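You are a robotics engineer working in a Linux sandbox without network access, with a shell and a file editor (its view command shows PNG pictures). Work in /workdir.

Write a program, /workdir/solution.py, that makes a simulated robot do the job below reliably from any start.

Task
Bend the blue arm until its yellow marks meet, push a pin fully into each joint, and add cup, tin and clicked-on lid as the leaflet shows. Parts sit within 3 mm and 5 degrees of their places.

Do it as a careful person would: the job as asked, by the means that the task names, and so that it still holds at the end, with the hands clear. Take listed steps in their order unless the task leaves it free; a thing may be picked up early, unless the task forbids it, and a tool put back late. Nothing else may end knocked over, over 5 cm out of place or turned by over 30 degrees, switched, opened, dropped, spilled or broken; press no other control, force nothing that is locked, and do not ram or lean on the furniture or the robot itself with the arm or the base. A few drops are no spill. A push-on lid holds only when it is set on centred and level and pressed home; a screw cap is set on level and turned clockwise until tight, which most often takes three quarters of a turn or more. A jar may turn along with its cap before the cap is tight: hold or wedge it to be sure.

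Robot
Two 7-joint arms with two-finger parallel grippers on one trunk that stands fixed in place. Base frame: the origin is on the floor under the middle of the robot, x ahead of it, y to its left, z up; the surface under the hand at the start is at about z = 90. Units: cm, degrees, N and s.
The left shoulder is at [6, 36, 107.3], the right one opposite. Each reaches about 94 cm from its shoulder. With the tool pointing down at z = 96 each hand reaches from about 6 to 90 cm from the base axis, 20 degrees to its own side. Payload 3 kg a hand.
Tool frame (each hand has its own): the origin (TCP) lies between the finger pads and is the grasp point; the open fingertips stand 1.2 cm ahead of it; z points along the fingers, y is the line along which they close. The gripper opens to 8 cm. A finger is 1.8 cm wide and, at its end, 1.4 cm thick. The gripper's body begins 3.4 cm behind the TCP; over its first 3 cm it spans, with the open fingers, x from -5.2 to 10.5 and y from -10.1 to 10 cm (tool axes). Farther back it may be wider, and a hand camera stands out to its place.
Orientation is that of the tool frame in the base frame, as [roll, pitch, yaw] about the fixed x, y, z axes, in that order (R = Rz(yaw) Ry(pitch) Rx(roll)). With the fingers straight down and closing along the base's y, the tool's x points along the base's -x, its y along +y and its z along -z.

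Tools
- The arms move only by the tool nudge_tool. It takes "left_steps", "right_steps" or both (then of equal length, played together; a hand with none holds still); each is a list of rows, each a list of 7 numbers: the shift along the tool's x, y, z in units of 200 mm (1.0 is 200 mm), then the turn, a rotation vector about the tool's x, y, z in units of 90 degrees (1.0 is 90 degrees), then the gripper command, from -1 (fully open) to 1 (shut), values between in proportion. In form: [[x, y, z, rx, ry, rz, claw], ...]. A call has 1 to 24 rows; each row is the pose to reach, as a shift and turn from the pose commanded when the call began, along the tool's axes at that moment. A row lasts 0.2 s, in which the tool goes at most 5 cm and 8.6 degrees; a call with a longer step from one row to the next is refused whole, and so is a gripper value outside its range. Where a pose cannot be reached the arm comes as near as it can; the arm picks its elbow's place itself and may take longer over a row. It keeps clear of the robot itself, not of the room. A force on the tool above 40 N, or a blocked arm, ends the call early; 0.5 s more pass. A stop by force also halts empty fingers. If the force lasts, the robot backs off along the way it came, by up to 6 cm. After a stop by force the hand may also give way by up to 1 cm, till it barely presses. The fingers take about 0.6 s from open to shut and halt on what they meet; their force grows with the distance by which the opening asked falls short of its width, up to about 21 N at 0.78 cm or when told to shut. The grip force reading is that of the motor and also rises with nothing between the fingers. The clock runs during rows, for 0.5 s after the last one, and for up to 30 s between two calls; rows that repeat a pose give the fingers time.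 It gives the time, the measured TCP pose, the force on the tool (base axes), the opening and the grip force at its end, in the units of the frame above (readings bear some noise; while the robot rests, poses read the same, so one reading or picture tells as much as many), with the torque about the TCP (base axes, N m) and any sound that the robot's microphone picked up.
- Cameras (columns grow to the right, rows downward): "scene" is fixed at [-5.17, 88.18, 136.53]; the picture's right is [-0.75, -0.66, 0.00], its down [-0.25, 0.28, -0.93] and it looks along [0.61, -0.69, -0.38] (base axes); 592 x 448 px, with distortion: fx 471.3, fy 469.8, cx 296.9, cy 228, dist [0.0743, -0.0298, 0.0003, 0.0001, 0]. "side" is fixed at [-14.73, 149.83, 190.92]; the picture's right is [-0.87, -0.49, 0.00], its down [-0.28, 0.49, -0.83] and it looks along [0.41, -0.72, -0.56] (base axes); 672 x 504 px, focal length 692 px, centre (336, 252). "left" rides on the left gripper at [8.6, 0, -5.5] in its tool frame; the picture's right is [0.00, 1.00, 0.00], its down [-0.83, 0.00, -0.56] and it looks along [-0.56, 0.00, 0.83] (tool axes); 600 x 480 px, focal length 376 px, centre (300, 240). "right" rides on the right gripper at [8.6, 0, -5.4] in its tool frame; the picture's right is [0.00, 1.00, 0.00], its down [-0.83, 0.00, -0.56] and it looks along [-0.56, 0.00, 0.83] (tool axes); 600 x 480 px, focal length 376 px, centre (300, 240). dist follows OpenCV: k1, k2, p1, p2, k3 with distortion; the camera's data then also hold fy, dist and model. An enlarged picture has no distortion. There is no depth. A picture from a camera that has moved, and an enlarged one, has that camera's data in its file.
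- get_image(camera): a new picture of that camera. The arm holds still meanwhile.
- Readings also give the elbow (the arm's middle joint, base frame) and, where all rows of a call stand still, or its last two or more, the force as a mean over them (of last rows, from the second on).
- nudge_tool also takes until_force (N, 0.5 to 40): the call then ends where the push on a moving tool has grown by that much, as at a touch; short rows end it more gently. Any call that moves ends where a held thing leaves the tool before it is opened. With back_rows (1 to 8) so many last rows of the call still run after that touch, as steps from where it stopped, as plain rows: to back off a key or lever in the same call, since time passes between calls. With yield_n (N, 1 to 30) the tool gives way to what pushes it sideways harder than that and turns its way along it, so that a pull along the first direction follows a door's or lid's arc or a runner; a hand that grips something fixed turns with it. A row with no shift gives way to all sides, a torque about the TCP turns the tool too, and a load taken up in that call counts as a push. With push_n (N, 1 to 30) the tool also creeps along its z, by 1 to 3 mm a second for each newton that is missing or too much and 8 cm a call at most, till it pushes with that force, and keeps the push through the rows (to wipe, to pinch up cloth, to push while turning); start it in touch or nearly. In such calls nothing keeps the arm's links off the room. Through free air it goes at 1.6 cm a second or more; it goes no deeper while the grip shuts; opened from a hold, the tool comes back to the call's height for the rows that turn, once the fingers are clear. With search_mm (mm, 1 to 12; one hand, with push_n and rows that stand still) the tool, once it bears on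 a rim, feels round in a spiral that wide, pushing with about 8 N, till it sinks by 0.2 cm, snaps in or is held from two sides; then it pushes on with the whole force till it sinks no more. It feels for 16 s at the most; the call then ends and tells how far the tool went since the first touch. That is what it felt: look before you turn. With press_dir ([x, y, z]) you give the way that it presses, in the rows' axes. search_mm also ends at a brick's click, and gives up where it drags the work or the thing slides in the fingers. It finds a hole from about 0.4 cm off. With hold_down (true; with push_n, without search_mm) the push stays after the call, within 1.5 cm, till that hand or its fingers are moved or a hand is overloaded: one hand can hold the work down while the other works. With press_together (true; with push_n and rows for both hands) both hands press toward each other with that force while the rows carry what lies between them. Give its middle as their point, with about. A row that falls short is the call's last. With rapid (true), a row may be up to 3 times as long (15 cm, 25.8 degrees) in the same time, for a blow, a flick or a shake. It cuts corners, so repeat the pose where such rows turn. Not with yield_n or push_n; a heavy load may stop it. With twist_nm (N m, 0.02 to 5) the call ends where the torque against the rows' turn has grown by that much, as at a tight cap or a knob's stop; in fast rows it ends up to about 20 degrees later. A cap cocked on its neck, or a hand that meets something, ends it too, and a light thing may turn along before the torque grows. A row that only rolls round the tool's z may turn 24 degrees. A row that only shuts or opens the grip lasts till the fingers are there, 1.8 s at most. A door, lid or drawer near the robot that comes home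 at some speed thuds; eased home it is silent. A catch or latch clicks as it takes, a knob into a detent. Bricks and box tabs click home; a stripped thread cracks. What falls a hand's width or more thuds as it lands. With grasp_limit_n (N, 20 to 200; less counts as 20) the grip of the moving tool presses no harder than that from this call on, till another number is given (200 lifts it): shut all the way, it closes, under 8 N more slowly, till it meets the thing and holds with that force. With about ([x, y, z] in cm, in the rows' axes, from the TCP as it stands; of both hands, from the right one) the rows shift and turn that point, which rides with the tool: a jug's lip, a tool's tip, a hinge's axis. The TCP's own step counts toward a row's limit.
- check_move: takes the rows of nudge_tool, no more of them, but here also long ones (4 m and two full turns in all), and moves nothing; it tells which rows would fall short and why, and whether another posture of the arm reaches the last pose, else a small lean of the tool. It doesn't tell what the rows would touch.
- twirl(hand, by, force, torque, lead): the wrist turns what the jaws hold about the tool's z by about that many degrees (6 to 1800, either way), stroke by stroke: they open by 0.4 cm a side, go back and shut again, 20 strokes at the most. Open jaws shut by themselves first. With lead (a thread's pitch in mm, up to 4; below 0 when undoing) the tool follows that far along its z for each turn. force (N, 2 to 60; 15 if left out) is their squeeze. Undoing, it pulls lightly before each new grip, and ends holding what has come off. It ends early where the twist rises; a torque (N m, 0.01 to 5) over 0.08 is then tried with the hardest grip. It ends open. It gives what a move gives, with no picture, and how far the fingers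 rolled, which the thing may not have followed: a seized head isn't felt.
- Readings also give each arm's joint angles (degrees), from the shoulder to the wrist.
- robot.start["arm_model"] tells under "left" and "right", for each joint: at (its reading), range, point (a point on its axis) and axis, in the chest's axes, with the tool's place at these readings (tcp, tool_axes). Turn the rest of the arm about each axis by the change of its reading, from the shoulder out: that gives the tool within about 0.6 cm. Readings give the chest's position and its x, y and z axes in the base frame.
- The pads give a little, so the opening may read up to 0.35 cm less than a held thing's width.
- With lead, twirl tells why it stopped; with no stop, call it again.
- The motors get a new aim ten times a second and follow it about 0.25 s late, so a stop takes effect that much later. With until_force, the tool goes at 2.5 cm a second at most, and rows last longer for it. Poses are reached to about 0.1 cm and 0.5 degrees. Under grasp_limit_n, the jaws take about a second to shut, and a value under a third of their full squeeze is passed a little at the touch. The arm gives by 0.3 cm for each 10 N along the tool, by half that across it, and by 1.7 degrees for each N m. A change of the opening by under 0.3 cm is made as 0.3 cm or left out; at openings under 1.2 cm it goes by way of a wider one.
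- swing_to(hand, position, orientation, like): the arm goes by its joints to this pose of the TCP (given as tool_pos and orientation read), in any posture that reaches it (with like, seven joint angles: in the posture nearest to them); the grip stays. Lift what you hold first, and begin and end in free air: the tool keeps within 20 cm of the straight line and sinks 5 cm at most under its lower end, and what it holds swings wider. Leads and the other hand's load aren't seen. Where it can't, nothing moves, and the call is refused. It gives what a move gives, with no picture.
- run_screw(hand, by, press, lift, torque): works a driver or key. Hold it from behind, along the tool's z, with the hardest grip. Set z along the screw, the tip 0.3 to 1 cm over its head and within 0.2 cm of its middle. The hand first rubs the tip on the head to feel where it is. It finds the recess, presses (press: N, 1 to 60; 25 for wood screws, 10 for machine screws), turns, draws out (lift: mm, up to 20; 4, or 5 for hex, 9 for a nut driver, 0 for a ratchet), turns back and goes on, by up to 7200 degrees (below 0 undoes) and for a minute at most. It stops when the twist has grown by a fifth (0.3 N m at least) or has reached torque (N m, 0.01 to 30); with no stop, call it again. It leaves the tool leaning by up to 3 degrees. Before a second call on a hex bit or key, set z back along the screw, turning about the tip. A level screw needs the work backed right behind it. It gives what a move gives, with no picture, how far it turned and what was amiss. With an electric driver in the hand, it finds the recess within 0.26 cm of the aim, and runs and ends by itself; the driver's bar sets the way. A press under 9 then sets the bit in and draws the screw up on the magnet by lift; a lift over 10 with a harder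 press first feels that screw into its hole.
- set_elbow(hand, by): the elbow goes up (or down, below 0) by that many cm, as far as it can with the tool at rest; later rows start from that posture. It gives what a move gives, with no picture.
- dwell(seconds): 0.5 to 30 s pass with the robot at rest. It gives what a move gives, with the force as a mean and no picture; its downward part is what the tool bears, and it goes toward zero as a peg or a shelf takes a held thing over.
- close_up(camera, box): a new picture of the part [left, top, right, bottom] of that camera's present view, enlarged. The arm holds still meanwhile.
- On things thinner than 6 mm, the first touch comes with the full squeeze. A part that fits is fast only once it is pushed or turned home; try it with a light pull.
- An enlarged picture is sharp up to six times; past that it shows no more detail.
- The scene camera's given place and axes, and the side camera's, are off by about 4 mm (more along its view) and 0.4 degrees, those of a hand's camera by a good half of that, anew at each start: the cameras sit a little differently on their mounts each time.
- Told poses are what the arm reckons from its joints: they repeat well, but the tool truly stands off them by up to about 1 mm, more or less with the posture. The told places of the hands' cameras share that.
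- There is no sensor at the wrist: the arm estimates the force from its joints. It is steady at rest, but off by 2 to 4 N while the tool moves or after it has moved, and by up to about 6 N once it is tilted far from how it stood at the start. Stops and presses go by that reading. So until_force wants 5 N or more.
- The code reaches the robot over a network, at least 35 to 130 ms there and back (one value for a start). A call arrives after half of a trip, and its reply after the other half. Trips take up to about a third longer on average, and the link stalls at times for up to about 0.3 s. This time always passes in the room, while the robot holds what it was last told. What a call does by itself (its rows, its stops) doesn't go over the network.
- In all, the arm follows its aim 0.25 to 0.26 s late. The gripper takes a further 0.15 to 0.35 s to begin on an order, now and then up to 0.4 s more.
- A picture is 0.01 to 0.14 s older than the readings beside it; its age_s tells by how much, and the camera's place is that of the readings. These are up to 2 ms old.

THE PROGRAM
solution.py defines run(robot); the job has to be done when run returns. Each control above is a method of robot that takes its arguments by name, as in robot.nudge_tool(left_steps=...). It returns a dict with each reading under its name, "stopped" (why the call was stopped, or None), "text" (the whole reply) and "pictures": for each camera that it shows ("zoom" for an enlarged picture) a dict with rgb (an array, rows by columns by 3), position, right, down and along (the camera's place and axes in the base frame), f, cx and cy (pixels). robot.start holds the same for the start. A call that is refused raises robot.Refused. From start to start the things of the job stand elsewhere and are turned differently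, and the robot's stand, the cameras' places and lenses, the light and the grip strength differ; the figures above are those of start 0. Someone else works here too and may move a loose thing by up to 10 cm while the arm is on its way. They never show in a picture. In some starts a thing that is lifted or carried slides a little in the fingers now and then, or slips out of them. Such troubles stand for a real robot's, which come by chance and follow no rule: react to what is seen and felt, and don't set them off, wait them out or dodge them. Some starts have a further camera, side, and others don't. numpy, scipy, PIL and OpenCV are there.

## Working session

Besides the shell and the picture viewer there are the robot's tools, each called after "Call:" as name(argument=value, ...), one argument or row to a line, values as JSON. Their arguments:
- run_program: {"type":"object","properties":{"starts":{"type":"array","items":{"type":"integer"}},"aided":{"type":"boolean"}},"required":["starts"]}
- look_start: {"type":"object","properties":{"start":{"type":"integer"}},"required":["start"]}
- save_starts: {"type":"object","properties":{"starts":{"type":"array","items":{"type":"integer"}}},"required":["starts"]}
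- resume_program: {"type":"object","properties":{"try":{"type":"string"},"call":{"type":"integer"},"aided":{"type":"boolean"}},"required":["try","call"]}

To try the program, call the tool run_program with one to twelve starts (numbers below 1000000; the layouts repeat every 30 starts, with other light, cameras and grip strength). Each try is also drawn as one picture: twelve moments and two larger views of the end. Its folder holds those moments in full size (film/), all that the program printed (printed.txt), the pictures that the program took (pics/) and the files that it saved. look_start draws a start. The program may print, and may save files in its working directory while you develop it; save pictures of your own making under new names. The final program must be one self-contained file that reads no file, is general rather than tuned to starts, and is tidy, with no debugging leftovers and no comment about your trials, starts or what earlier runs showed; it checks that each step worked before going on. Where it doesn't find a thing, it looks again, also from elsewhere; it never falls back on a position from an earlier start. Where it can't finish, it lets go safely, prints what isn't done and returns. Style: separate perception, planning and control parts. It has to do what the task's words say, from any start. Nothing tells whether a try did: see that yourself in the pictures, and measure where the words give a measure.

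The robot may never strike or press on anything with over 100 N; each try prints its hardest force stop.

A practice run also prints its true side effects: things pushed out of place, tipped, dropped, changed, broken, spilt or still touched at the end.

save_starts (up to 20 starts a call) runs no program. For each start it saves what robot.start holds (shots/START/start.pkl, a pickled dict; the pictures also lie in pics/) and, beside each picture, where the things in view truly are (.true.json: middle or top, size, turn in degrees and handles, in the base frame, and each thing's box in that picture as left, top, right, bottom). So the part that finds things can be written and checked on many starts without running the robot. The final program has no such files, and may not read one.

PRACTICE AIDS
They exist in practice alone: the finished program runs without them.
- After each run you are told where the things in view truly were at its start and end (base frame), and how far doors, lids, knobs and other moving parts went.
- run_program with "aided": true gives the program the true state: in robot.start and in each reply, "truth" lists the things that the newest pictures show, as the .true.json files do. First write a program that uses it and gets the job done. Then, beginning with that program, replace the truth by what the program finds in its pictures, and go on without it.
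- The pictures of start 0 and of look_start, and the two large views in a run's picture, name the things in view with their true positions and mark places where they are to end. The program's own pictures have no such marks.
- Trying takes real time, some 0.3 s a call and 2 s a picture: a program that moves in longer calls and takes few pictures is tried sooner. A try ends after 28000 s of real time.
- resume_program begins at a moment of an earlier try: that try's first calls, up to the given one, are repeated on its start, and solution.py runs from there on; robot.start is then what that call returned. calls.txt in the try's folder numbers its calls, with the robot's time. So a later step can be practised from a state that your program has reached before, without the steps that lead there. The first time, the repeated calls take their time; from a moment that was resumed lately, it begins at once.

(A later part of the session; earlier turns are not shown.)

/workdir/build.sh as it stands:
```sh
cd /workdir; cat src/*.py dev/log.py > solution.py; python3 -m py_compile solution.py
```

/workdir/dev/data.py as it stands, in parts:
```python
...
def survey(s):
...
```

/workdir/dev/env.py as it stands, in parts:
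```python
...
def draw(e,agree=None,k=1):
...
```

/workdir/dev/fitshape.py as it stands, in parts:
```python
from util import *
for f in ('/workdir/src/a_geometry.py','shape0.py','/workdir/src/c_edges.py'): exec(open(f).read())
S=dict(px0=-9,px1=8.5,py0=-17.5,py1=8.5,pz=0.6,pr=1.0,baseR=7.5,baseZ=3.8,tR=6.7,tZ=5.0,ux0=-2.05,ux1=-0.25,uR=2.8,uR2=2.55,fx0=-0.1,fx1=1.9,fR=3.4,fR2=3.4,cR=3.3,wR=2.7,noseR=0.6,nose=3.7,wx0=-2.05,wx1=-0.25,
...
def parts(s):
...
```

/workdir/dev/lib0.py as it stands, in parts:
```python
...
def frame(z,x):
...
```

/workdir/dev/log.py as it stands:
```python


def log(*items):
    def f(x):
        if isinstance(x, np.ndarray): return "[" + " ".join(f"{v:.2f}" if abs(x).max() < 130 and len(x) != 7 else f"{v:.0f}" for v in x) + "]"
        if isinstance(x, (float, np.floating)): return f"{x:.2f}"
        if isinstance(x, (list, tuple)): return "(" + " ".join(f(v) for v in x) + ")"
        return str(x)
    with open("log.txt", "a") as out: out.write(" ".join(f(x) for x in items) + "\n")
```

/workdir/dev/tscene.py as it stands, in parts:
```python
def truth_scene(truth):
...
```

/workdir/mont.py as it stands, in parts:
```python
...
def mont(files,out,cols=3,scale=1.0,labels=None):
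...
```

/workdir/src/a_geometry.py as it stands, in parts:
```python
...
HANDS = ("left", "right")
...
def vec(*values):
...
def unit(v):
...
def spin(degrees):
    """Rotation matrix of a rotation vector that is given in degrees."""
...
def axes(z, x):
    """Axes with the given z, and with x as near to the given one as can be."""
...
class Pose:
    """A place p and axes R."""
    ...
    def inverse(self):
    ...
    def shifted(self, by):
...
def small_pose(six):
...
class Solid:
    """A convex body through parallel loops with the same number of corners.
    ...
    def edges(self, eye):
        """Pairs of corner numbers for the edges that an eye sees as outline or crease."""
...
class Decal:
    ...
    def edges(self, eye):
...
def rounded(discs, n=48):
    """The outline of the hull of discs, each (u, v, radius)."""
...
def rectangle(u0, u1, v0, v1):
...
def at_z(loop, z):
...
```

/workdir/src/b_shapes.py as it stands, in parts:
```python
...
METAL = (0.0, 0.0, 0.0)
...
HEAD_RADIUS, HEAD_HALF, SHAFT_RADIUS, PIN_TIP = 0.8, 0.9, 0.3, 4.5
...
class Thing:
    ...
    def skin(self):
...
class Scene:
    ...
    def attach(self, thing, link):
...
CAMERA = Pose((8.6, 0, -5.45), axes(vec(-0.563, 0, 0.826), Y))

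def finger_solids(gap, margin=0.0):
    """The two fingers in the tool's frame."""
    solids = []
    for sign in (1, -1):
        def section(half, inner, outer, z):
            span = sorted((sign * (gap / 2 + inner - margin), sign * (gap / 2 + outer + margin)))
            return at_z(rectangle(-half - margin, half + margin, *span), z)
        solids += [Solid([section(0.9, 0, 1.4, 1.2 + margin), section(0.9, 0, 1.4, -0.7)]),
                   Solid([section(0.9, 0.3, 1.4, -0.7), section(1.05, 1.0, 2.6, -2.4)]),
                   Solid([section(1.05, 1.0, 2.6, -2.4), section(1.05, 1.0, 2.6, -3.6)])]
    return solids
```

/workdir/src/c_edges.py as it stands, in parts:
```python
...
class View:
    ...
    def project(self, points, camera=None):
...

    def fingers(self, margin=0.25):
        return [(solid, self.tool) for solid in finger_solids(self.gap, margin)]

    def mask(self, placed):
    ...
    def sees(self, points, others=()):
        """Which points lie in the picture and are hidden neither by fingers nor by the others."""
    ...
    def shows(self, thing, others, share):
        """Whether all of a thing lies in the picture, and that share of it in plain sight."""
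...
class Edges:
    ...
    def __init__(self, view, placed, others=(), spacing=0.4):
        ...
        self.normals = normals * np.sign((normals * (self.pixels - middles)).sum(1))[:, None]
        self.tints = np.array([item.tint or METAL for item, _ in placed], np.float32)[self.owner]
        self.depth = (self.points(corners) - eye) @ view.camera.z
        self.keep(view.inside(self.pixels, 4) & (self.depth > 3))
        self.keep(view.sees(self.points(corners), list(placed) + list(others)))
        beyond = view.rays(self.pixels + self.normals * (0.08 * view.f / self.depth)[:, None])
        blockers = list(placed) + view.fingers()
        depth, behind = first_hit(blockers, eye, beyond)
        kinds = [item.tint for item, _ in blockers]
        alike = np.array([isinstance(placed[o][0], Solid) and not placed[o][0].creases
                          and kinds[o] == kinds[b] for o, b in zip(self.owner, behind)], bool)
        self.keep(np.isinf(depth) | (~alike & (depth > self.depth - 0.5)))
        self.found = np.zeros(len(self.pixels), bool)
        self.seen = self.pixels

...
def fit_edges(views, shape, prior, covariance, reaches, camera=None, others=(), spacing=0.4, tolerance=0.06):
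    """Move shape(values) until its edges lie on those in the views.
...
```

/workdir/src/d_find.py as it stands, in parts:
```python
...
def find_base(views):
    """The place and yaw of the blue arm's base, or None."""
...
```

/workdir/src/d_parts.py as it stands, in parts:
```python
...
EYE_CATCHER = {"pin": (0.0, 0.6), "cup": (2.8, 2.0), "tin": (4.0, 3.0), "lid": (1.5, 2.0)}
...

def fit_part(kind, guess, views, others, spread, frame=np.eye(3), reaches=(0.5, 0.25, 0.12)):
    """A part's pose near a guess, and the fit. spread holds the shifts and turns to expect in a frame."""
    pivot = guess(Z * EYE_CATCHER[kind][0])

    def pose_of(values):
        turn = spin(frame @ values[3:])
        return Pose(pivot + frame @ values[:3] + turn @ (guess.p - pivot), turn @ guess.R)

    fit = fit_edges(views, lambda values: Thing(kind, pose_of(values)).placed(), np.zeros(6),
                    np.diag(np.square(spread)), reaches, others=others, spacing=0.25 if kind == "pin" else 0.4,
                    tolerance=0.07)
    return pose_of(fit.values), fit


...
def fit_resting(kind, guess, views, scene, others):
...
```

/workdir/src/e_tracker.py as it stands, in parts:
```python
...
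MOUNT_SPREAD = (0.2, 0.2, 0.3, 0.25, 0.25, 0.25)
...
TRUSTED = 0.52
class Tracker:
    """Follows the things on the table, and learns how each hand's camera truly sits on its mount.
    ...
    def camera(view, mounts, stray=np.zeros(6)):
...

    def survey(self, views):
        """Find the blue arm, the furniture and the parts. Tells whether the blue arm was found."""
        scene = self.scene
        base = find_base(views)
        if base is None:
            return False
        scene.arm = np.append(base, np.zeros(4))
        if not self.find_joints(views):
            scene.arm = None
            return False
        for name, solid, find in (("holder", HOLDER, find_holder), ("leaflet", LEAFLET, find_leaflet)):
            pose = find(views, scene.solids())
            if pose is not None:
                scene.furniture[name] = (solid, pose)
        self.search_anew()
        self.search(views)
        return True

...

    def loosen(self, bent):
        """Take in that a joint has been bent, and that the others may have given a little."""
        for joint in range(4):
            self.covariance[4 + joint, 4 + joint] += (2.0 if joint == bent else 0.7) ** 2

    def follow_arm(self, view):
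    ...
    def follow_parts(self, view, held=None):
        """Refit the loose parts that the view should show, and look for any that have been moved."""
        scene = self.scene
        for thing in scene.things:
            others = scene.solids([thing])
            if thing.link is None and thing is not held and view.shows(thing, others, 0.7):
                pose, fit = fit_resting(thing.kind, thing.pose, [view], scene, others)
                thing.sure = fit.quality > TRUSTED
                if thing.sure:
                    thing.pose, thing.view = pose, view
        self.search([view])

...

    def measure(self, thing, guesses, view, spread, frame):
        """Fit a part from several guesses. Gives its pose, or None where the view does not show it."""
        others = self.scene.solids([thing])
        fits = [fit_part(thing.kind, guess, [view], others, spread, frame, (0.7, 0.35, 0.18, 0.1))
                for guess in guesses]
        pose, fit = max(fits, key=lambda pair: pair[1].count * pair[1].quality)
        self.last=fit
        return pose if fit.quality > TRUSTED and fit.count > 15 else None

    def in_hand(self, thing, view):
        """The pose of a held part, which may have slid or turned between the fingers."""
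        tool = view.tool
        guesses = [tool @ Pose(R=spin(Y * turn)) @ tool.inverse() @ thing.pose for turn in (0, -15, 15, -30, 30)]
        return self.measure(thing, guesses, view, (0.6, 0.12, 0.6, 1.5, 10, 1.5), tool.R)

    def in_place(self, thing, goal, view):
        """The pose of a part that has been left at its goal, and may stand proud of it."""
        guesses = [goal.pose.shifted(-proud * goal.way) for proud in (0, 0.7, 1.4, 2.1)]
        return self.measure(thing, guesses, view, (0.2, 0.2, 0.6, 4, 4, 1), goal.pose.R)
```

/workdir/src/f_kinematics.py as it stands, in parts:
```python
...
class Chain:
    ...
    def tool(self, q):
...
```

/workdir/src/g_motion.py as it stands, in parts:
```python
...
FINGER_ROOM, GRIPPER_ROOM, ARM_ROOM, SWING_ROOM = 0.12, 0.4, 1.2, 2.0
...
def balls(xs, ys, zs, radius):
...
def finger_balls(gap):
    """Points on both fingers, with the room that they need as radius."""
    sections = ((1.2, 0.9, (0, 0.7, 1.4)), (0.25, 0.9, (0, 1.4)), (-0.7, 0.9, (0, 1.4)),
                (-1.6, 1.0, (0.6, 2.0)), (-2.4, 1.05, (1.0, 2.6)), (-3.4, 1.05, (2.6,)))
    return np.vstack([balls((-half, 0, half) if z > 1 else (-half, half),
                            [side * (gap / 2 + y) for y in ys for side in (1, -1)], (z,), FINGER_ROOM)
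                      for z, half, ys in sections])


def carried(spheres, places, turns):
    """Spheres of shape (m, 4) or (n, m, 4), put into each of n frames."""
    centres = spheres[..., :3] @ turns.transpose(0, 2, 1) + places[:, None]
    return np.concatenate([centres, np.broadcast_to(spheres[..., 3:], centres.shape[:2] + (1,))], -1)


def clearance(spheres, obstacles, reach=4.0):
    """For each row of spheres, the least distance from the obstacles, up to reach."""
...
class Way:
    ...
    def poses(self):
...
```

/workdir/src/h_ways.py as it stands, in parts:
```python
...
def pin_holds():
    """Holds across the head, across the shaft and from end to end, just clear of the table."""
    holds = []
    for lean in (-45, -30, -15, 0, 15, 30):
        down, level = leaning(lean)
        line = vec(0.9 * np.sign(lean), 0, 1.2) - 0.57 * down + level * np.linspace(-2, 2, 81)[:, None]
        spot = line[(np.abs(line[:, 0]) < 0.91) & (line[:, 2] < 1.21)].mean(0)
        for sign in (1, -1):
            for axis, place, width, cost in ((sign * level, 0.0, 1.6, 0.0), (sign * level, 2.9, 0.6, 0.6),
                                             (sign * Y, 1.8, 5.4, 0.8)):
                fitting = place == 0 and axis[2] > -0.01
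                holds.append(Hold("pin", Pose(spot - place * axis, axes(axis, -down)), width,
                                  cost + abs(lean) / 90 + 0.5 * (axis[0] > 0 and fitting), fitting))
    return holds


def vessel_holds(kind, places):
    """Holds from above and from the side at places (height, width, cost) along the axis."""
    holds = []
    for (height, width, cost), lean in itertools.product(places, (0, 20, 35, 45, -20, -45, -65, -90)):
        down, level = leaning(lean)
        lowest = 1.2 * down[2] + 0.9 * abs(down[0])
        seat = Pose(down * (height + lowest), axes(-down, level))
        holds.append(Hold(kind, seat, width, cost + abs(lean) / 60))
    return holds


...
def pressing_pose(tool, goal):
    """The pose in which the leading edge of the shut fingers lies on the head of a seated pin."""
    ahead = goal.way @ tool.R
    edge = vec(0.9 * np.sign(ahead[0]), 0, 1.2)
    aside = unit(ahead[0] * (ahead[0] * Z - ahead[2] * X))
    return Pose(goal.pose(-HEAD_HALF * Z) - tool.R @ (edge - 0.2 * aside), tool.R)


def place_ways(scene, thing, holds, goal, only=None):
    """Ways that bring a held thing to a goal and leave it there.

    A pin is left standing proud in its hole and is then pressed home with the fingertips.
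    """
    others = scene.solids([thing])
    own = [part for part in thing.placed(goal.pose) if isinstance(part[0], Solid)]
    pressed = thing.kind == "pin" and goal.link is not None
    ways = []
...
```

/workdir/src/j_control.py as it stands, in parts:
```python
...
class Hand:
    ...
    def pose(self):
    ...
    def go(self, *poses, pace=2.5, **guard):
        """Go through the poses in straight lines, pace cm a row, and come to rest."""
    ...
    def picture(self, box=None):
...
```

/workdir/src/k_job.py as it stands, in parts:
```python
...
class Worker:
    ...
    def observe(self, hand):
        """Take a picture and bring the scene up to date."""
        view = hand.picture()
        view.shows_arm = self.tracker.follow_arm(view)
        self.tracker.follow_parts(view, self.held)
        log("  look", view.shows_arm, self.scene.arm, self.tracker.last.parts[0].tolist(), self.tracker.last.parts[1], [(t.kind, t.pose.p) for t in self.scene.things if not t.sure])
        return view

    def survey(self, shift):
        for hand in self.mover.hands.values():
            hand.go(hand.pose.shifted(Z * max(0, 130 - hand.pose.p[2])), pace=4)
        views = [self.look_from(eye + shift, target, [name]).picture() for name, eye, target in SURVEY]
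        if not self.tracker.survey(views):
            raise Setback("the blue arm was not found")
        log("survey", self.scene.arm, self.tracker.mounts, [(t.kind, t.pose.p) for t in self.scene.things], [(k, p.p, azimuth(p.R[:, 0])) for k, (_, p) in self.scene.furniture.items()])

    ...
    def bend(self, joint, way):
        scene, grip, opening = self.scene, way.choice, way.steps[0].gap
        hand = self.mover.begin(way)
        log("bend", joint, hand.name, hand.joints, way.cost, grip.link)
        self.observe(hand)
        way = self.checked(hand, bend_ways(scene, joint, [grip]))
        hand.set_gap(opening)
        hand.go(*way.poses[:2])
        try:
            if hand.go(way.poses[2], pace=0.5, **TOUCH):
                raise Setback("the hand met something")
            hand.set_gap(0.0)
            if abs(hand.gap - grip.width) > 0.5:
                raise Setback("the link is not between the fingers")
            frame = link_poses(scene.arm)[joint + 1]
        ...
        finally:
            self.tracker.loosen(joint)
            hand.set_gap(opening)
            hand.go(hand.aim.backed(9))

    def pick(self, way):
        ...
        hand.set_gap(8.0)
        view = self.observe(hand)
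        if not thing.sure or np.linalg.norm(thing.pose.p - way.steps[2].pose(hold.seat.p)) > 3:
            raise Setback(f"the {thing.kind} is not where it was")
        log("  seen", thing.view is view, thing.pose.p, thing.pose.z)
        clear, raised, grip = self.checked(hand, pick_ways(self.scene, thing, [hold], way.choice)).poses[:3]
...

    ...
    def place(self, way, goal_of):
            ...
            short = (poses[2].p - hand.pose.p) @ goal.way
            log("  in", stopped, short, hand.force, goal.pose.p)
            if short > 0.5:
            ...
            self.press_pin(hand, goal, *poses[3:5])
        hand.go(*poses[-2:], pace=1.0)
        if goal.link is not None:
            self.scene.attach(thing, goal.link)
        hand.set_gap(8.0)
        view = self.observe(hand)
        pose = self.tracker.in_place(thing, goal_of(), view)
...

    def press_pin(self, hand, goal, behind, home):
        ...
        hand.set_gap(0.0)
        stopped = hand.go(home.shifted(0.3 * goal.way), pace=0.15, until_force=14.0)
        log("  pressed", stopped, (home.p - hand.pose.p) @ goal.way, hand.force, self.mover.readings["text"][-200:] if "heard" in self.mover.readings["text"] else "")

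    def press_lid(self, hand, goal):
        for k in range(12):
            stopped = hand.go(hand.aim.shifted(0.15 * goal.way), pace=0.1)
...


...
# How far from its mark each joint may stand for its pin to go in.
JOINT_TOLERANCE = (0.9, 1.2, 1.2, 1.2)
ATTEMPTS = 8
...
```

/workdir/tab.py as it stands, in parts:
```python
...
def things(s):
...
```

View /tmp/m.png

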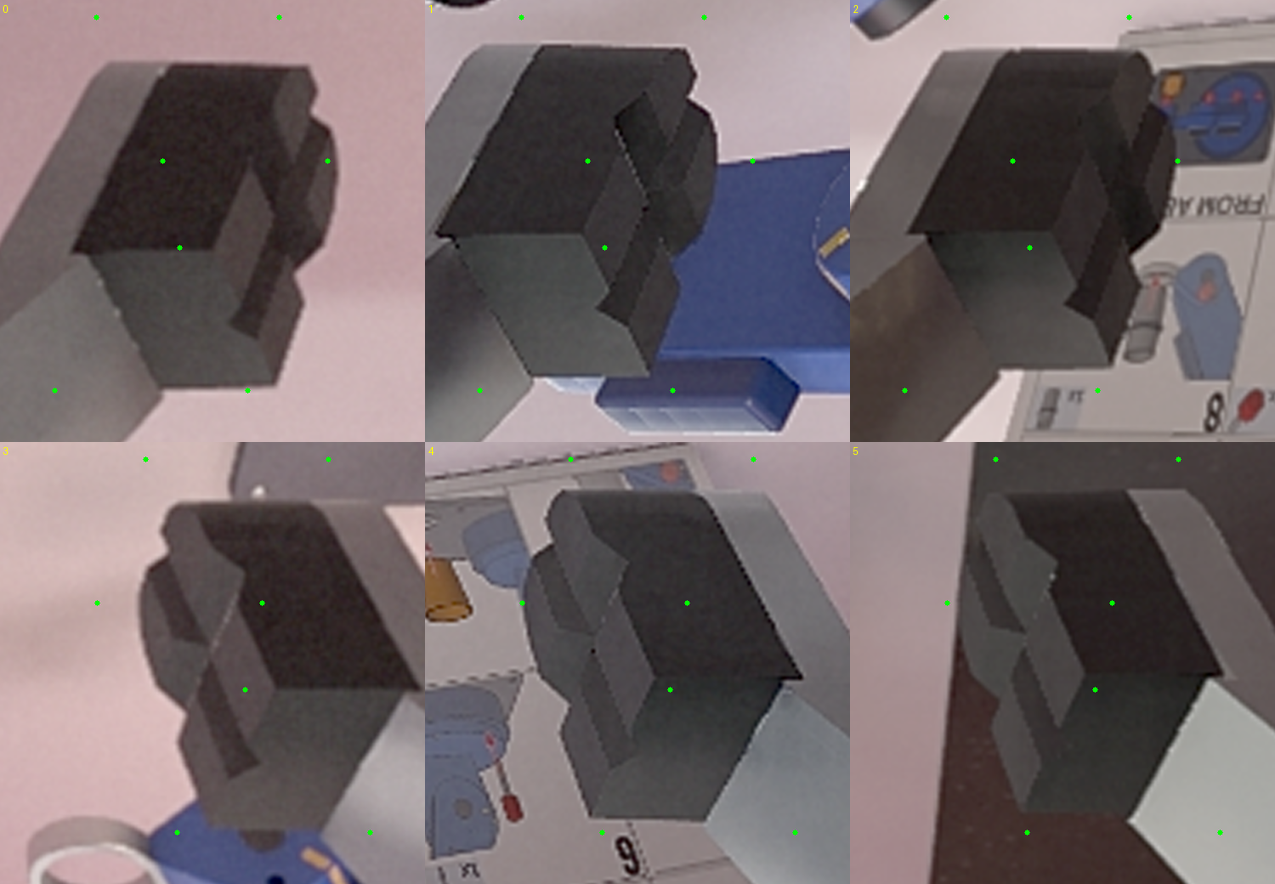

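```bash
cd /workdir && python3 - <<'EOF'
p='src/c_edges.py';s=open(p).read()
s=s.replace('''    def fingers(self, margin=0.25):
        return [(solid, self.tool) for solid in finger_solids(self.gap, margin)]
''','''    def fingers(self):
        return [] if self.gap is None else [(solid, self.tool) for solid in finger_solids(self.gap, 0.15)]
''')
open(p,'w').write(s)
EOF
cd dev && cat > c12.py <<'EOF'
from data import *
def pads(d,gap=8):
    a,z0,z1,r,w=d
    out=[]
    o=rounded([(a-r,z1-r,r),(r-a,z1-r,r),(a-.02,z0+.02,.02),(.02-a,z0+.02,.02)],24)
    for sg in (1,-1):
        out.append(Solid([np.column_stack([o[:,0],np.full(len(o),sg*(gap/2+y)),o[:,1]]) for y in (0,w)],METAL))
        def section(half, inner, outer, z):
            return at_z(rectangle(-half, half, *sorted((sg * (gap / 2 + inner), sg * (gap / 2 + outer)))), z)
        out.append(Solid([section(a+.1,.9,w+.2,z0+.1),section(1.15,1.0,2.8,-2.4)]))
    return out
B=[]
for s in range(12):
    V=survey(s)
    for h in HANDS:
        vs=[v for v in V if v.hand==h];b=copy.copy(vs[0]);b.rgb=np.mean([v.rgb for v in vs],0);b.gap=None
        b.told=b.tool.inverse()@b.told;b.tool=Pose();b.camera=b.told;B.append(b)
d0=vec(.9,-.7,1.2,.5,1.4)
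def cam(b,m): return CAMERA@small_pose(m)@CAMERA.inverse()@b.told
ds=[];ims=[]
for it in range(3):
    ds=[]
    for b in B:
        f=fit_edges([b],lambda v:[(x,Pose()) for x in pads(v[:5])],np.r_[d0,np.zeros(6)],np.diag(np.square((.1,.1,.01,.2,.1)+MOUNT_SPREAD)),(.4,.2,.1,.06),lambda v,i:cam(b,v[5:]),spacing=.1,tolerance=.03)
        ds.append(np.r_[f.values,f.quality])
        if it==2 and len(ims)<4:
            im=draw(f.edges[0],f.agree[0],4);ims+=[im.crop((260,1340,760,1860)),im.crop((1640,1340,2140,1860))]
    ds=np.array(ds);d0=np.median(ds[:,:5],0);print(np.median(ds,0).round(2),ds.std(0).round(2))
mont(ims,'/tmp/m.png',4,.6)
EOF
python3 c12.py
```

```text
[ 0.88 -0.57  1.2   0.49  1.41 -0.03  0.   -0.    0.   -0.02  0.01  0.87] [0.02 0.12 0.   0.08 0.07 0.09 0.12 0.21 0.03 0.04 0.1  0.14]
[ 0.87 -0.56  1.2   0.47  1.41 -0.03 -0.01  0.02  0.01 -0.01  0.01  0.89] [0.03 0.07 0.   0.05 0.08 0.09 0.13 0.22 0.04 0.05 0.1  0.12]
[ 0.87 -0.55  1.2   0.46  1.42 -0.03 -0.01  0.02  0.01 -0.02  0.    0.89] [0.04 0.07 0.   0.06 0.08 0.1  0.13 0.22 0.04 0.05 0.11 0.11]
```

View /tmp/m.png

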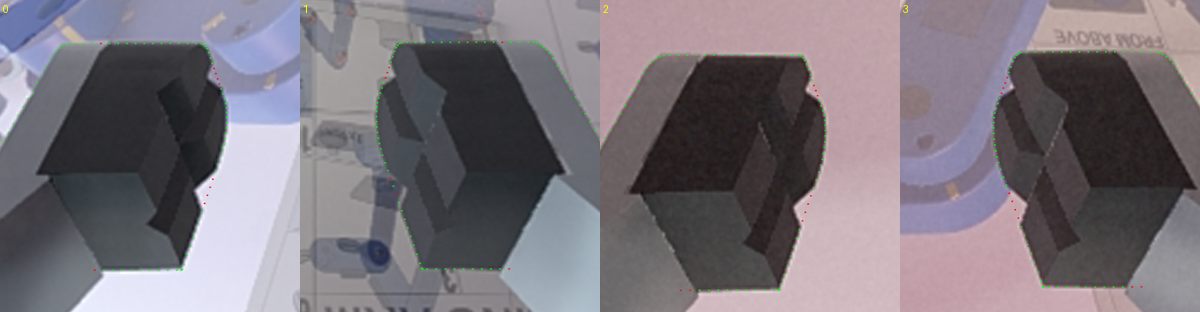

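```bash
cd /workdir && python3 - <<'EOF'
p='src/b_shapes.py';s=open(p).read()
a=s.index('def finger_solids')
s=s[:a]+'''# A finger's pad in the tool's x and z: the centre and radius of its rounded corners, and where it begins.
PAD_CORNER, PAD_ROUND, PAD_BACK, PAD_THICKNESS = vec(0.41, 0, 0.73), 0.47, -0.55, 1.42


def fingertip(way):
    """The point of the shut fingers that leads when they move along a direction in the tool's frame."""
    return PAD_CORNER * (np.sign(way[0].round(3)), 0, 1) + PAD_ROUND * unit(way * (1, 0, 1))


def finger_solids(gap, margin=0.0):
    """The two fingers in the tool's frame."""
    x, _, z = PAD_CORNER
    pad = rounded([(side * u, v, radius + margin) for side in (1, -1)
                   for u, v, radius in ((x, z, PAD_ROUND), (x + PAD_ROUND - 0.02, PAD_BACK + 0.02, 0.02))], 24)
    solids = []
    for sign in (1, -1):
        def section(half, inner, outer, z):
            span = sorted((sign * (gap / 2 + inner - margin), sign * (gap / 2 + outer + margin)))
            return at_z(rectangle(-half - margin, half + margin, *span), z)
        solids += [Solid([np.insert(pad, 1, sign * (gap / 2 + y), 1) for y in (-margin / 3, PAD_THICKNESS + margin)], METAL),
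                   Solid([section(1.0, 0.8, 1.6, PAD_BACK + 0.1), section(1.1, 1.0, 2.8, -2.4)]),
                   Solid([section(1.1, 1.0, 2.8, -2.4), section(1.1, 1.0, 2.8, -3.6)])]
    return solids
'''
open(p,'w').write(s)

p='src/c_edges.py';s=open(p).read()
s=s.replace('''        kinds = [item.tint for item, _ in blockers]
''','''        kinds = [item.tint for item, _ in placed] + [None] * len(view.fingers())
''')
open(p,'w').write(s)

p='src/g_motion.py';s=open(p).read()
a=s.index('    sections = ((1.2');b=s.index('def carried')
s=s[:a]+'''    sections = ((1.2, 0.41, (0, 0.7, 1.4)), (1.06, 0.75, (0, 0.7, 1.4)), (0.6, 0.88, (0, 1.4)),
                (-0.55, 0.88, (0, 1.45)), (-1.5, 1.0, (0.8, 2.1)), (-2.4, 1.05, (1.0, 2.6)), (-3.4, 1.05, (2.6,)))
    return np.vstack([balls((-half, half), [side * (gap / 2 + y) for y in ys for side in (1, -1)], (z,), FINGER_ROOM)
                      for z, half, ys in sections])


'''+s[b:]
open(p,'w').write(s)

p='src/h_ways.py';s=open(p).read()
s=s.replace('''        line = vec(0.9 * np.sign(lean), 0, 1.2) - 0.57 * down + level * np.linspace(-2, 2, 81)[:, None]
        spot = line[(np.abs(line[:, 0]) < 0.91) & (line[:, 2] < 1.21)].mean(0)
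''','''        line = fingertip(down) - 0.57 * down + level * np.linspace(-2, 2, 161)[:, None]
        spot = line[finger_solids(0)[0].clearance(line + 0.5 * Y) < 0].mean(0)
''')
s=s.replace('''        lowest = 1.2 * down[2] + 0.9 * abs(down[0])
        seat = Pose(down * (height + lowest), axes(-down, level))
''','''        seat = Pose(down * (height + fingertip(down) @ down), axes(-down, level))
''')
a=s.index('    ahead = goal.way @ tool.R');b=s.index('def place_ways')
s=s[:a]+'''    return Pose(goal.pose(-HEAD_HALF * Z) - tool.R @ fingertip(goal.way @ tool.R), tool.R)


'''+s[b:]
open(p,'w').write(s)

p='src/e_tracker.py';s=open(p).read()
s=s.replace('''    def survey(self, views):
''','''    def calibrate(self, views):
        """Learn a camera's mount from its open fingers, which stand alike in all of its views."""
        blend = copy.copy(views[0])
        blend.rgb, blend.gap = np.mean([view.rgb for view in views], 0), None
        fingers = [(solid, blend.tool) for solid in finger_solids(views[0].gap)]
        fit = fit_edges([blend], lambda _: fingers, self.mounts, self.covariance[8:, 8:], (0.4, 0.2, 0.1, 0.06),
                        lambda values, _: self.camera(blend, values), spacing=0.1, tolerance=0.04)
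        if fit.quality > 0.6:
            self.mounts, self.covariance[8:, 8:] = fit.values, fit.covariance + np.eye(12) * 0.02 ** 2

    def survey(self, views):
''')
s=s.replace('''        scene = self.scene
        base = find_base(views)
''','''        scene = self.scene
        for hand in HANDS:
            self.calibrate([view for view in views if view.hand == hand])
        for view in views:
            view.camera = self.camera(view, self.mounts)
        base = find_base(views)
''')
open(p,'w').write(s)
EOF
cd dev && cat > c13.py <<'EOF'
from data import *
for s in map(int,sys.argv[1:]):
    sc=truth_scene(things(str(s)));T=Tracker();V=survey(s)
    T.search=lambda v:None
    for h in HANDS: T.calibrate([v for v in V if v.hand==h])
    m=T.mounts.copy();T=Tracker();T.search=lambda v:None
    T.survey(V);print(s,(T.scene.arm-sc.arm).round(2),'%.2f'%T.last.quality,m.round(2)[[0,1,2,6,7,8]],(T.mounts-m).round(2)[[0,1,2,6,7,8]])
EOF
python3 c13.py 0 1 2 3 4 5 > /tmp/a & python3 c13.py 6 7 8 9 10 11 >/tmp/b; wait; cat /tmp/a /tmp/b
```

```text
0 [ 0.12 -0.04 -0.02  0.05 -0.03 -0.11 -0.05  0.17] 0.93 [-0.01 -0.11 -0.02 -0.1  -0.14  0.26] [-0.01 -0.04  0.01  0.05  0.02 -0.01]
1 [ 0.1   0.07 -0.05 -0.09  0.   -0.01 -0.2   0.7 ] 0.91 [-0.12  0.12 -0.19 -0.2  -0.08  0.13] [-0.   -0.   -0.01  0.06 -0.02  0.01]
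2 [ 0.14 -0.03 -0.01  0.05  0.03  0.03 -0.19  0.46] 0.94 [-0.04  0.21 -0.29  0.    0.    0.  ] [ 0.03 -0.03  0.01 -0.05 -0.18  0.28]
3 [ 0.06 -0.11 -0.05 -0.11  0.14  0.11 -0.16  0.55] 0.88 [ 0.05 -0.01  0.3  -0.19 -0.24  0.08] [ 0.03 -0.03  0.01  0.04  0.01 -0.01]
4 [ 0.19 -0.1  -0.02 -0.09 -0.04 -0.05 -0.02 -0.1 ] 0.96 [ 0.11 -0.01  0.36  0.07 -0.03 -0.09] [-0.03 -0.02  0.01  0.03  0.   -0.  ]
5 [ 0.15 -0.13  0.02 -0.05  0.04  0.06  0.01 -0.21] 0.95 [ 0.06 -0.03 -0.14  0.12  0.05  0.21] [-0.   -0.04  0.01 -0.02 -0.    0.  ]
6 [ 0.11  0.02 -0.05 -0.03  0.01  0.05 -0.09 -0.24] 0.94 [ 0.08  0.04  0.23 -0.04  0.07  0.02] [-0.01 -0.   -0.    0.01 -0.04  0.01]
7 [ 0.15 -0.05 -0.07 -0.11  0.13  0.28 -0.17 -0.19] 0.93 [-0.03 -0.05 -0.06  0.    0.    0.  ] [ 0.01 -0.03  0.01  0.08  0.15 -0.39]
8 [ 0.02  0.13  0.17  0.01 -0.11  0.14 -0.47  3.12] 0.91 [ 0.09  0.18 -0.31  0.06  0.18 -0.27] [-0.02 -0.03  0.03 -0.04  0.03 -0.02]
9 [ 0.21  0.09 -0.02 -0.01 -0.08  0.01 -0.15  0.23] 0.94 [-0.06  0.1  -0.53  0.01 -0.05  0.23] [ 0.03  0.01 -0.01  0.07 -0.    0.01]
10 [ 0.26 -0.11 -0.02 -0.06 -0.01 -0.06 -0.02 -0.22] 0.93 [-0.11 -0.13 -0.01  0.04  0.04 -0.13] [ 0.03 -0.02  0.01 -0.    0.01 -0.  ]
11 [ 0.19 -0.12 -0.01 -0.04 -0.12  0.01 -0.09 -0.04] 0.92 [-0.2  -0.17 -0.11 -0.04  0.12 -0.26] [ 0.   -0.03  0.01  0.03  0.02 -0.01]
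```

```bash
cd /workdir/dev && cat > c14.py <<'EOF'
from data import *
ims=[];Q=[]
for s in range(12):
  for h in HANDS:
    views=[v for v in survey(s) if v.hand==h];T=Tracker()
    blend = copy.copy(views[0]);blend.rgb, blend.gap = np.mean([view.rgb for view in views], 0), None
    fingers = [(solid, blend.tool) for solid in finger_solids(views[0].gap)]
    f = fit_edges([blend], lambda _: fingers, T.mounts, T.covariance[8:, 8:], (0.4, 0.2, 0.1, 0.06),lambda values, _: T.camera(blend, values), spacing=0.1, tolerance=0.04)
    Q.append(round(f.quality,2))
    if f.quality<.62:
        im=draw(f.edges[0],f.agree[0],4);ims+=[im.crop((260,1340,760,1860)),im.crop((1640,1340,2140,1860))]
print(Q);mont(ims,'/tmp/m.png',4,.6)
EOF
python3 c14.py
```

```text
[0.91, 0.91, 0.9, 0.91, 0.88, 0.4, 0.86, 0.9, 0.91, 0.91, 0.9, 0.92, 0.91, 0.92, 0.9, 0.4, 0.61, 0.92, 0.92, 0.92, 0.9, 0.92, 0.92, 0.92]
```

View /tmp/m.png

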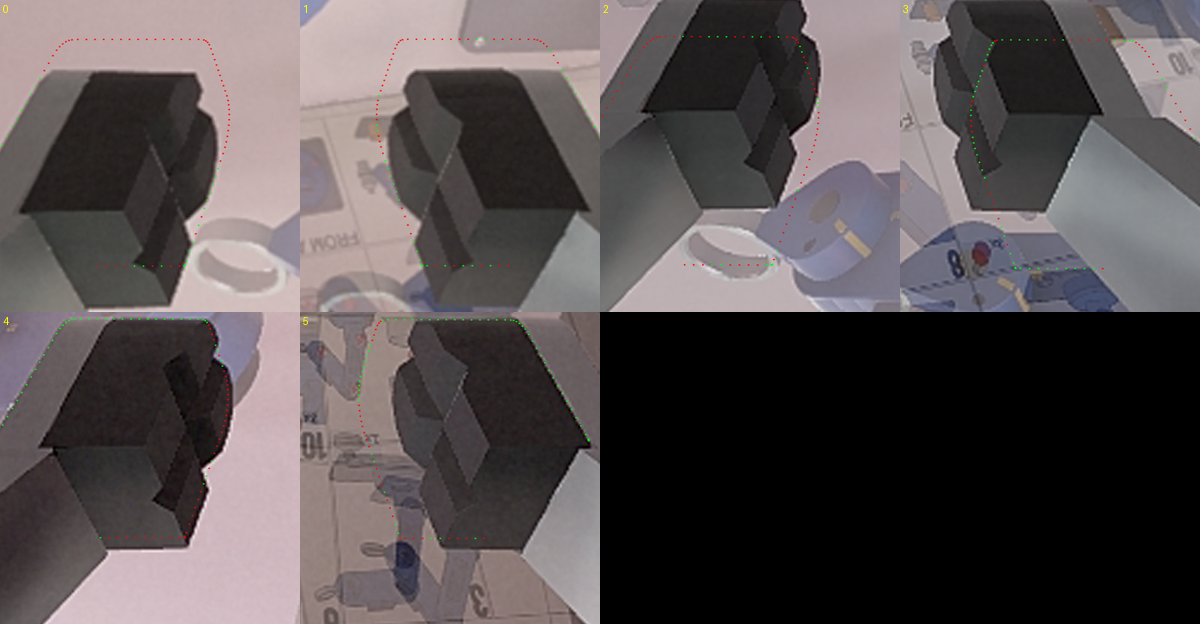

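```bash
cd /workdir && python3 - <<'EOF'
p='src/e_tracker.py';s=open(p).read()
a=s.index('        fit = fit_edges([blend]');b=s.index('    def survey')
s=s[:a]+'''        first = 6 * HANDS.index(blend.hand)
        guesses = [self.mounts + shift * np.eye(12)[first + axis] for axis in (0, 1) for shift in (-0.25, 0.0, 0.25)]
        fit = max((fit_edges([blend], lambda _: fingers, guess, self.covariance[8:, 8:], (0.7, 0.4, 0.2, 0.1, 0.06),
                             lambda values, _: self.camera(blend, values), spacing=0.1, tolerance=0.04)
                   for guess in guesses), key=lambda fit: fit.quality)
        if fit.quality > 0.7:
            self.mounts, self.covariance[8:, 8:] = fit.values, fit.covariance + np.eye(12) * 0.02 ** 2

'''+s[b:]
s=s.replace('''        guesses = [self.mounts + shift * np.eye(12)[first + axis] for axis in (0, 1) for shift in (-0.25, 0.0, 0.25)]
''','''        guesses = [self.mounts + shift * np.eye(12)[first + axis]
                   for axis, shift in ((0, 0.0), (0, -0.25), (0, 0.25), (1, -0.25), (1, 0.25))]
''')
a=s.index('    def measure(');
s=s[:a]+'''    def measure(self, thing, guesses, view, spread, frame):
        """Fit a part from several guesses, the likeliest first. Gives its pose, or None where it is not seen."""
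        others = self.scene.solids([thing])
        fits = [fit_part(thing.kind, guess, [view], others, spread, frame, (0.5, 0.25, 0.12, 0.08), 0.12)
                for guess in guesses]
        best = max(fit.count * fit.quality for _, fit in fits)
        pose, fit = next(pair for pair in fits if pair[1].count * pair[1].quality >= 0.85 * best)
        self.last=fit
        return pose if fit.quality > TRUSTED and fit.count > 25 else None

    def in_hand(self, thing, view):
        """The pose of a held part, which may have slid or turned between the fingers.

        A pin that is seen from its end does not show how far away it is.
        """
        pivot = thing.pose(Z * EYE_CATCHER[thing.kind][0])
        sight = Pose(pivot, axes(pivot - view.camera.p, view.tool.R[:, 1]))
        guesses = [sight @ Pose(Y * shift, spin(X * turn)) @ sight.inverse() @ thing.pose
                   for shift in (0, -0.5, 0.5) for turn in (0, -12, 12)]
        end_on = thing.kind == "pin" and abs(thing.pose.z @ sight.z) > 0.7
        return self.measure(thing, guesses, view, (0.05, 0.4, 0.003 if end_on else 0.3, 8, 1, 1), sight.R)

    def in_place(self, thing, goal, view):
        """The pose of a vessel that has been left at its goal, and may stand proud of it."""
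        guesses = [goal.pose.shifted(-proud * goal.way) for proud in (0, 0.7, 1.4, 2.1)]
        return self.measure(thing, guesses, view, (0.2, 0.2, 0.5, 4, 4, 1), goal.pose.R)
'''
s=s.replace('''            if thing.link is None and thing is not held and view.shows(thing, others, 0.7):
                pose, fit = fit_resting(thing.kind, thing.pose, [view], scene, others)
                thing.sure = fit.quality > TRUSTED
                if thing.sure:
                    thing.pose, thing.view = pose, view
''','''            if thing.link is None and thing is not held and view.sees(thing.skin(), others).mean() > 0.5:
                pose, fit = fit_resting(thing.kind, thing.pose, [view], scene, others)
                if fit.quality > TRUSTED and fit.count > 15:
                    thing.pose, thing.view, thing.sure = pose, view, True
                elif view.shows(thing, others, 0.7):
                    thing.sure = False
''')
s=s.replace('''    def loosen(self, bent):
        """Take in that a joint has been bent, and that the others may have given a little."""
        for joint in range(4):
            self.covariance[4 + joint, 4 + joint] += (2.0 if joint == bent else 0.7) ** 2
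''','''    def loosen(self, spreads):
        """Take in that each joint may have turned by about so much."""
        self.covariance[4:8, 4:8] += np.diag(np.square(spreads))
''')
open(p,'w').write(s)

p='src/d_parts.py';s=open(p).read()
s=s.replace("frame=np.eye(3), reaches=(0.5, 0.25, 0.12)):","frame=np.eye(3), reaches=(0.5, 0.25, 0.12), spacing=0.3):")
s=s.replace('''others=others, spacing=0.25 if kind == "pin" else 0.4,
                    tolerance=0.07)''','''others=others, spacing=spacing, tolerance=0.07)''')
open(p,'w').write(s)

p='src/k_job.py';s=open(p).read()
s=s.replace("self.tracker.loosen(joint)","self.tracker.loosen(np.where(np.arange(4) == joint, 2.0, 0.7))")
s=s.replace('''        view = self.observe(hand)
        pose = self.tracker.in_hand(thing, view)
        log("  held", self.tracker.last.quality, self.tracker.last.count, pose and ((view.tool.inverse() @ pose).p, (view.tool.inverse() @ pose).z), (self.hold.seat.p, self.hold.seat.z))
''','''        view = self.close_look(hand, self.observe(hand), thing)
        pose = self.tracker.in_hand(thing, view)
        log("  held", self.tracker.last.quality, self.tracker.last.count, pose and ((view.tool.inverse() @ pose).p, (view.tool.inverse() @ pose).z), "true", truth(self.mover.readings, thing, view.tool))
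''')
s=s.replace('''    def survey(self, shift):''','''    def close_look(self, hand, view, thing):
        """An enlarged picture of the part of a view in which a thing is expected."""
        pixels = view.project(thing.skin())
        low, high = pixels.min(0) - 35, pixels.max(0) + 35
        half = view.size * min(1.0, ((high - low) / view.size).max()) / 2
        middle = np.clip((low + high) / 2, half, view.size - half)
        close = hand.picture(np.concatenate([middle - half, middle + half]).round())
        close.camera = self.tracker.camera(close, self.tracker.mounts)
        return close

    def survey(self, shift):''')
s=s.replace('''        hand.go(*poses[-2:], pace=1.0)
        if goal.link is not None:
            self.scene.attach(thing, goal.link)
''','''        hand.go(*poses[-2:], pace=1.0)
        if goal.link is not None:
            self.scene.attach(thing, goal.link)
            self.tracker.loosen((0.4, 0.7, 0.7, 0.7) if thing.kind in ("pin", "cup") else (0.4, 2, 2, 2))
''')
s=s.replace('''        stopped = hand.go(home.shifted(0.3 * goal.way), pace=0.15, until_force=14.0)''','''        stopped = hand.go(home.shifted(0.8 * goal.way), pace=0.15, until_force=12.0)''')
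s=s.replace("JOINT_TOLERANCE = (0.9, 1.2, 1.2, 1.2)","JOINT_TOLERANCE = (0.8, 1.5, 1.5, 1.5)")
s=s.replace('''self.scene.arm, self.tracker.last.parts[0].tolist(), self.tracker.last.parts[1], [(t.kind, t.pose.p) for t in self.scene.things if not t.sure])''','''self.scene.arm, "%.2f" % self.tracker.last.parts[1][self.tracker.last.parts[0] > 30].min(initial=1), self.tracker.last.count, [(t.kind, t.pose.p) for t in self.scene.things if not t.sure], truth_arm(self.mover.readings))''')
s=s.replace('''            log("  in", stopped,''','''            log("  in", stopped,''')
s=s.replace('''        for k in range(12):''','''        for k in range(24):''')
open(p,'w').write(s)
EOF
cat >> dev/log.py <<'EOF'


def truth(readings, thing, tool):
    best = None
    for t in readings.get("truth") or []:
        if t["name"].endswith(thing.kind):
            c = np.array(t["centre"], float)
            if np.linalg.norm(c - thing.middle) < 6:
                R = spin(Z * t["yaw"]) @ spin(X * t["tilt"])
                best = (tool.inverse()(c), t["yaw"], t["tilt"], "model mid", tool.inverse()(thing.pose(Z * {"pin": 1.8, "tin": 3.5, "lid": 1.7, "cup": 2.6}[thing.kind])))
    return best


def truth_arm(readings):
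    T = {t["name"]: t.get("now") for t in readings.get("truth") or []}
    return [T.get("blue " + k, "-") for k in ("turret", "upper arm", "forearm", "wrist")] if T else ""
EOF
sh build.sh; cd dev; python3 c13.py 2 7 8; grep -n "" ../runs/016_start1/calls.txt | sed -n 92,100p
```

```text
2 [ 0.07 -0.   -0.04  0.02  0.04  0.05 -0.16  0.39] 0.94 [-0.03  0.21 -0.29 -0.03 -0.31  0.29] [ 0.01 -0.02  0.01  0.03 -0.01  0.  ]
7 [ 0.12 -0.03 -0.01 -0.1   0.04  0.   -0.06 -0.16] 0.94 [-0.03 -0.05 -0.06  0.28  0.21 -0.59] [ 0.01 -0.03  0.01  0.   -0.01  0.01]
8 [ 0.18 -0.07  0.02 -0.04 -0.13 -0.13  0.01  2.06] 0.94 [-0.15  0.3   0.16  0.06  0.18 -0.27] [-0.   -0.01  0.    0.01  0.03 -0.01]
92:92 209.8 s nudge_tool
93:93 214.3 s nudge_tool
94:94 216.0 s nudge_tool
95:95 218.0 s nudge_tool
96:96 219.7 s nudge_tool
97:97 223.8 s nudge_tool
98:98 227.2 s nudge_tool
99:99 229.1 s nudge_tool
100:100 229.2 s get_image
```

Call:
run_program(
  starts=[1],
  aided=true,
)

```text
start 1: the program ran to its end; ended at 604 s after 305 calls; force stops 0; side effects: none; picture: runs/017_start1/film.png
truly, at the start (base frame, cm): red locking pin middle [49.3, 34.1, 90.8], turned -120.0 degrees; red locking pin middle [66.8, 23.2, 90.8], turned 108.0 degrees; red locking pin middle [45.9, 44.4, 90.8], turned 107.0 degrees; red locking pin middle [57.0, 49.9, 90.8], turned -131.0 degrees; small shaker tin middle [50.2, -27.0, 93.5], turned 150.0 degrees; small orange cup middle [58.2, -44.5, 92.6], turned -43.0 degrees; small shaker lid middle [62.9, -25.0, 91.7], turned 82.0 degrees; blue forearm middle [74.1, -7.6, 108.7], turned to -60.0 degrees (shut -90.0, open 15.0); blue wrist middle [75.9, -15.6, 105.1], turned to 45.0 degrees (shut -45.0, open 75.0); blue upper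 arm middle [65.6, 2.4, 105.8], turned to 30.0 degrees (shut -30.0, open 45.0); pin holder middle [60.0, 31.0, 92.0], turned -90.0 degrees; blue turret middle [64.0, 8.8, 96.9], turned to 30.0 degrees (shut -45.0, open 60.0); leaflet middle [87.7, 25.7, 103.3], turned -83.0 degrees
truly, at the end (base frame, cm): red locking pin middle [62.1, 8.7, 102.4], turned -86.0 degrees; red locking pin middle [62.3, -5.2, 105.4], turned -86.0 degrees; red locking pin middle [62.2, 2.0, 117.8], turned -92.0 degrees; red locking pin middle [60.6, 13.2, 94.1], turned 56.0 degrees; small shaker tin middle [62.6, -11.4, 102.1], turned 153.0 degrees; small orange cup middle [57.7, -5.0, 93.4], turned -133.0 degrees; small shaker lid middle [62.6, -12.3, 106.5], turned 98.0 degrees; blue upper arm middle [62.3, 5.1, 108.0], turned to 4.2 degrees (shut -30.0, open 45.0); blue forearm middle [64.7, -1.7, 110.0], turned to 4.0 degrees (shut -90.0, open 15.0); blue wrist middle [62.4, -6.2, 103.2], turned to 3.8 degrees (shut -45.0, open 75.0); blue turret middle [64.1, 8.5, 96.9], turned to 0.6 degrees (shut -45.0, open 60.0); pin holder middle [60.0, 31.0, 92.0], turned -90.0 degrees
truly, parts that move: blue forearm turns from -90 (shut) to 15 (open) degrees: -60 at the start, -60 to 4.6 on the way, 4 at the end; blue wrist turns from -45 (shut) to 75 (open) degrees: 45 at the start, 0.3 to 45.1 on the way, 3.8 at the end; blue upper arm turns from -30 (shut) to 45 (open) degrees: 30 at the start, -0.1 to 30.1 on the way, 4.2 at the end; blue turret turns from -45 (shut) to 60 (open) degrees: 30 at the start, 0 to 30.5 on the way, 0.6 at the end
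Putting in the pin: the pin did not go in.
Putting in the tin: the tin is not between the fingers.
```

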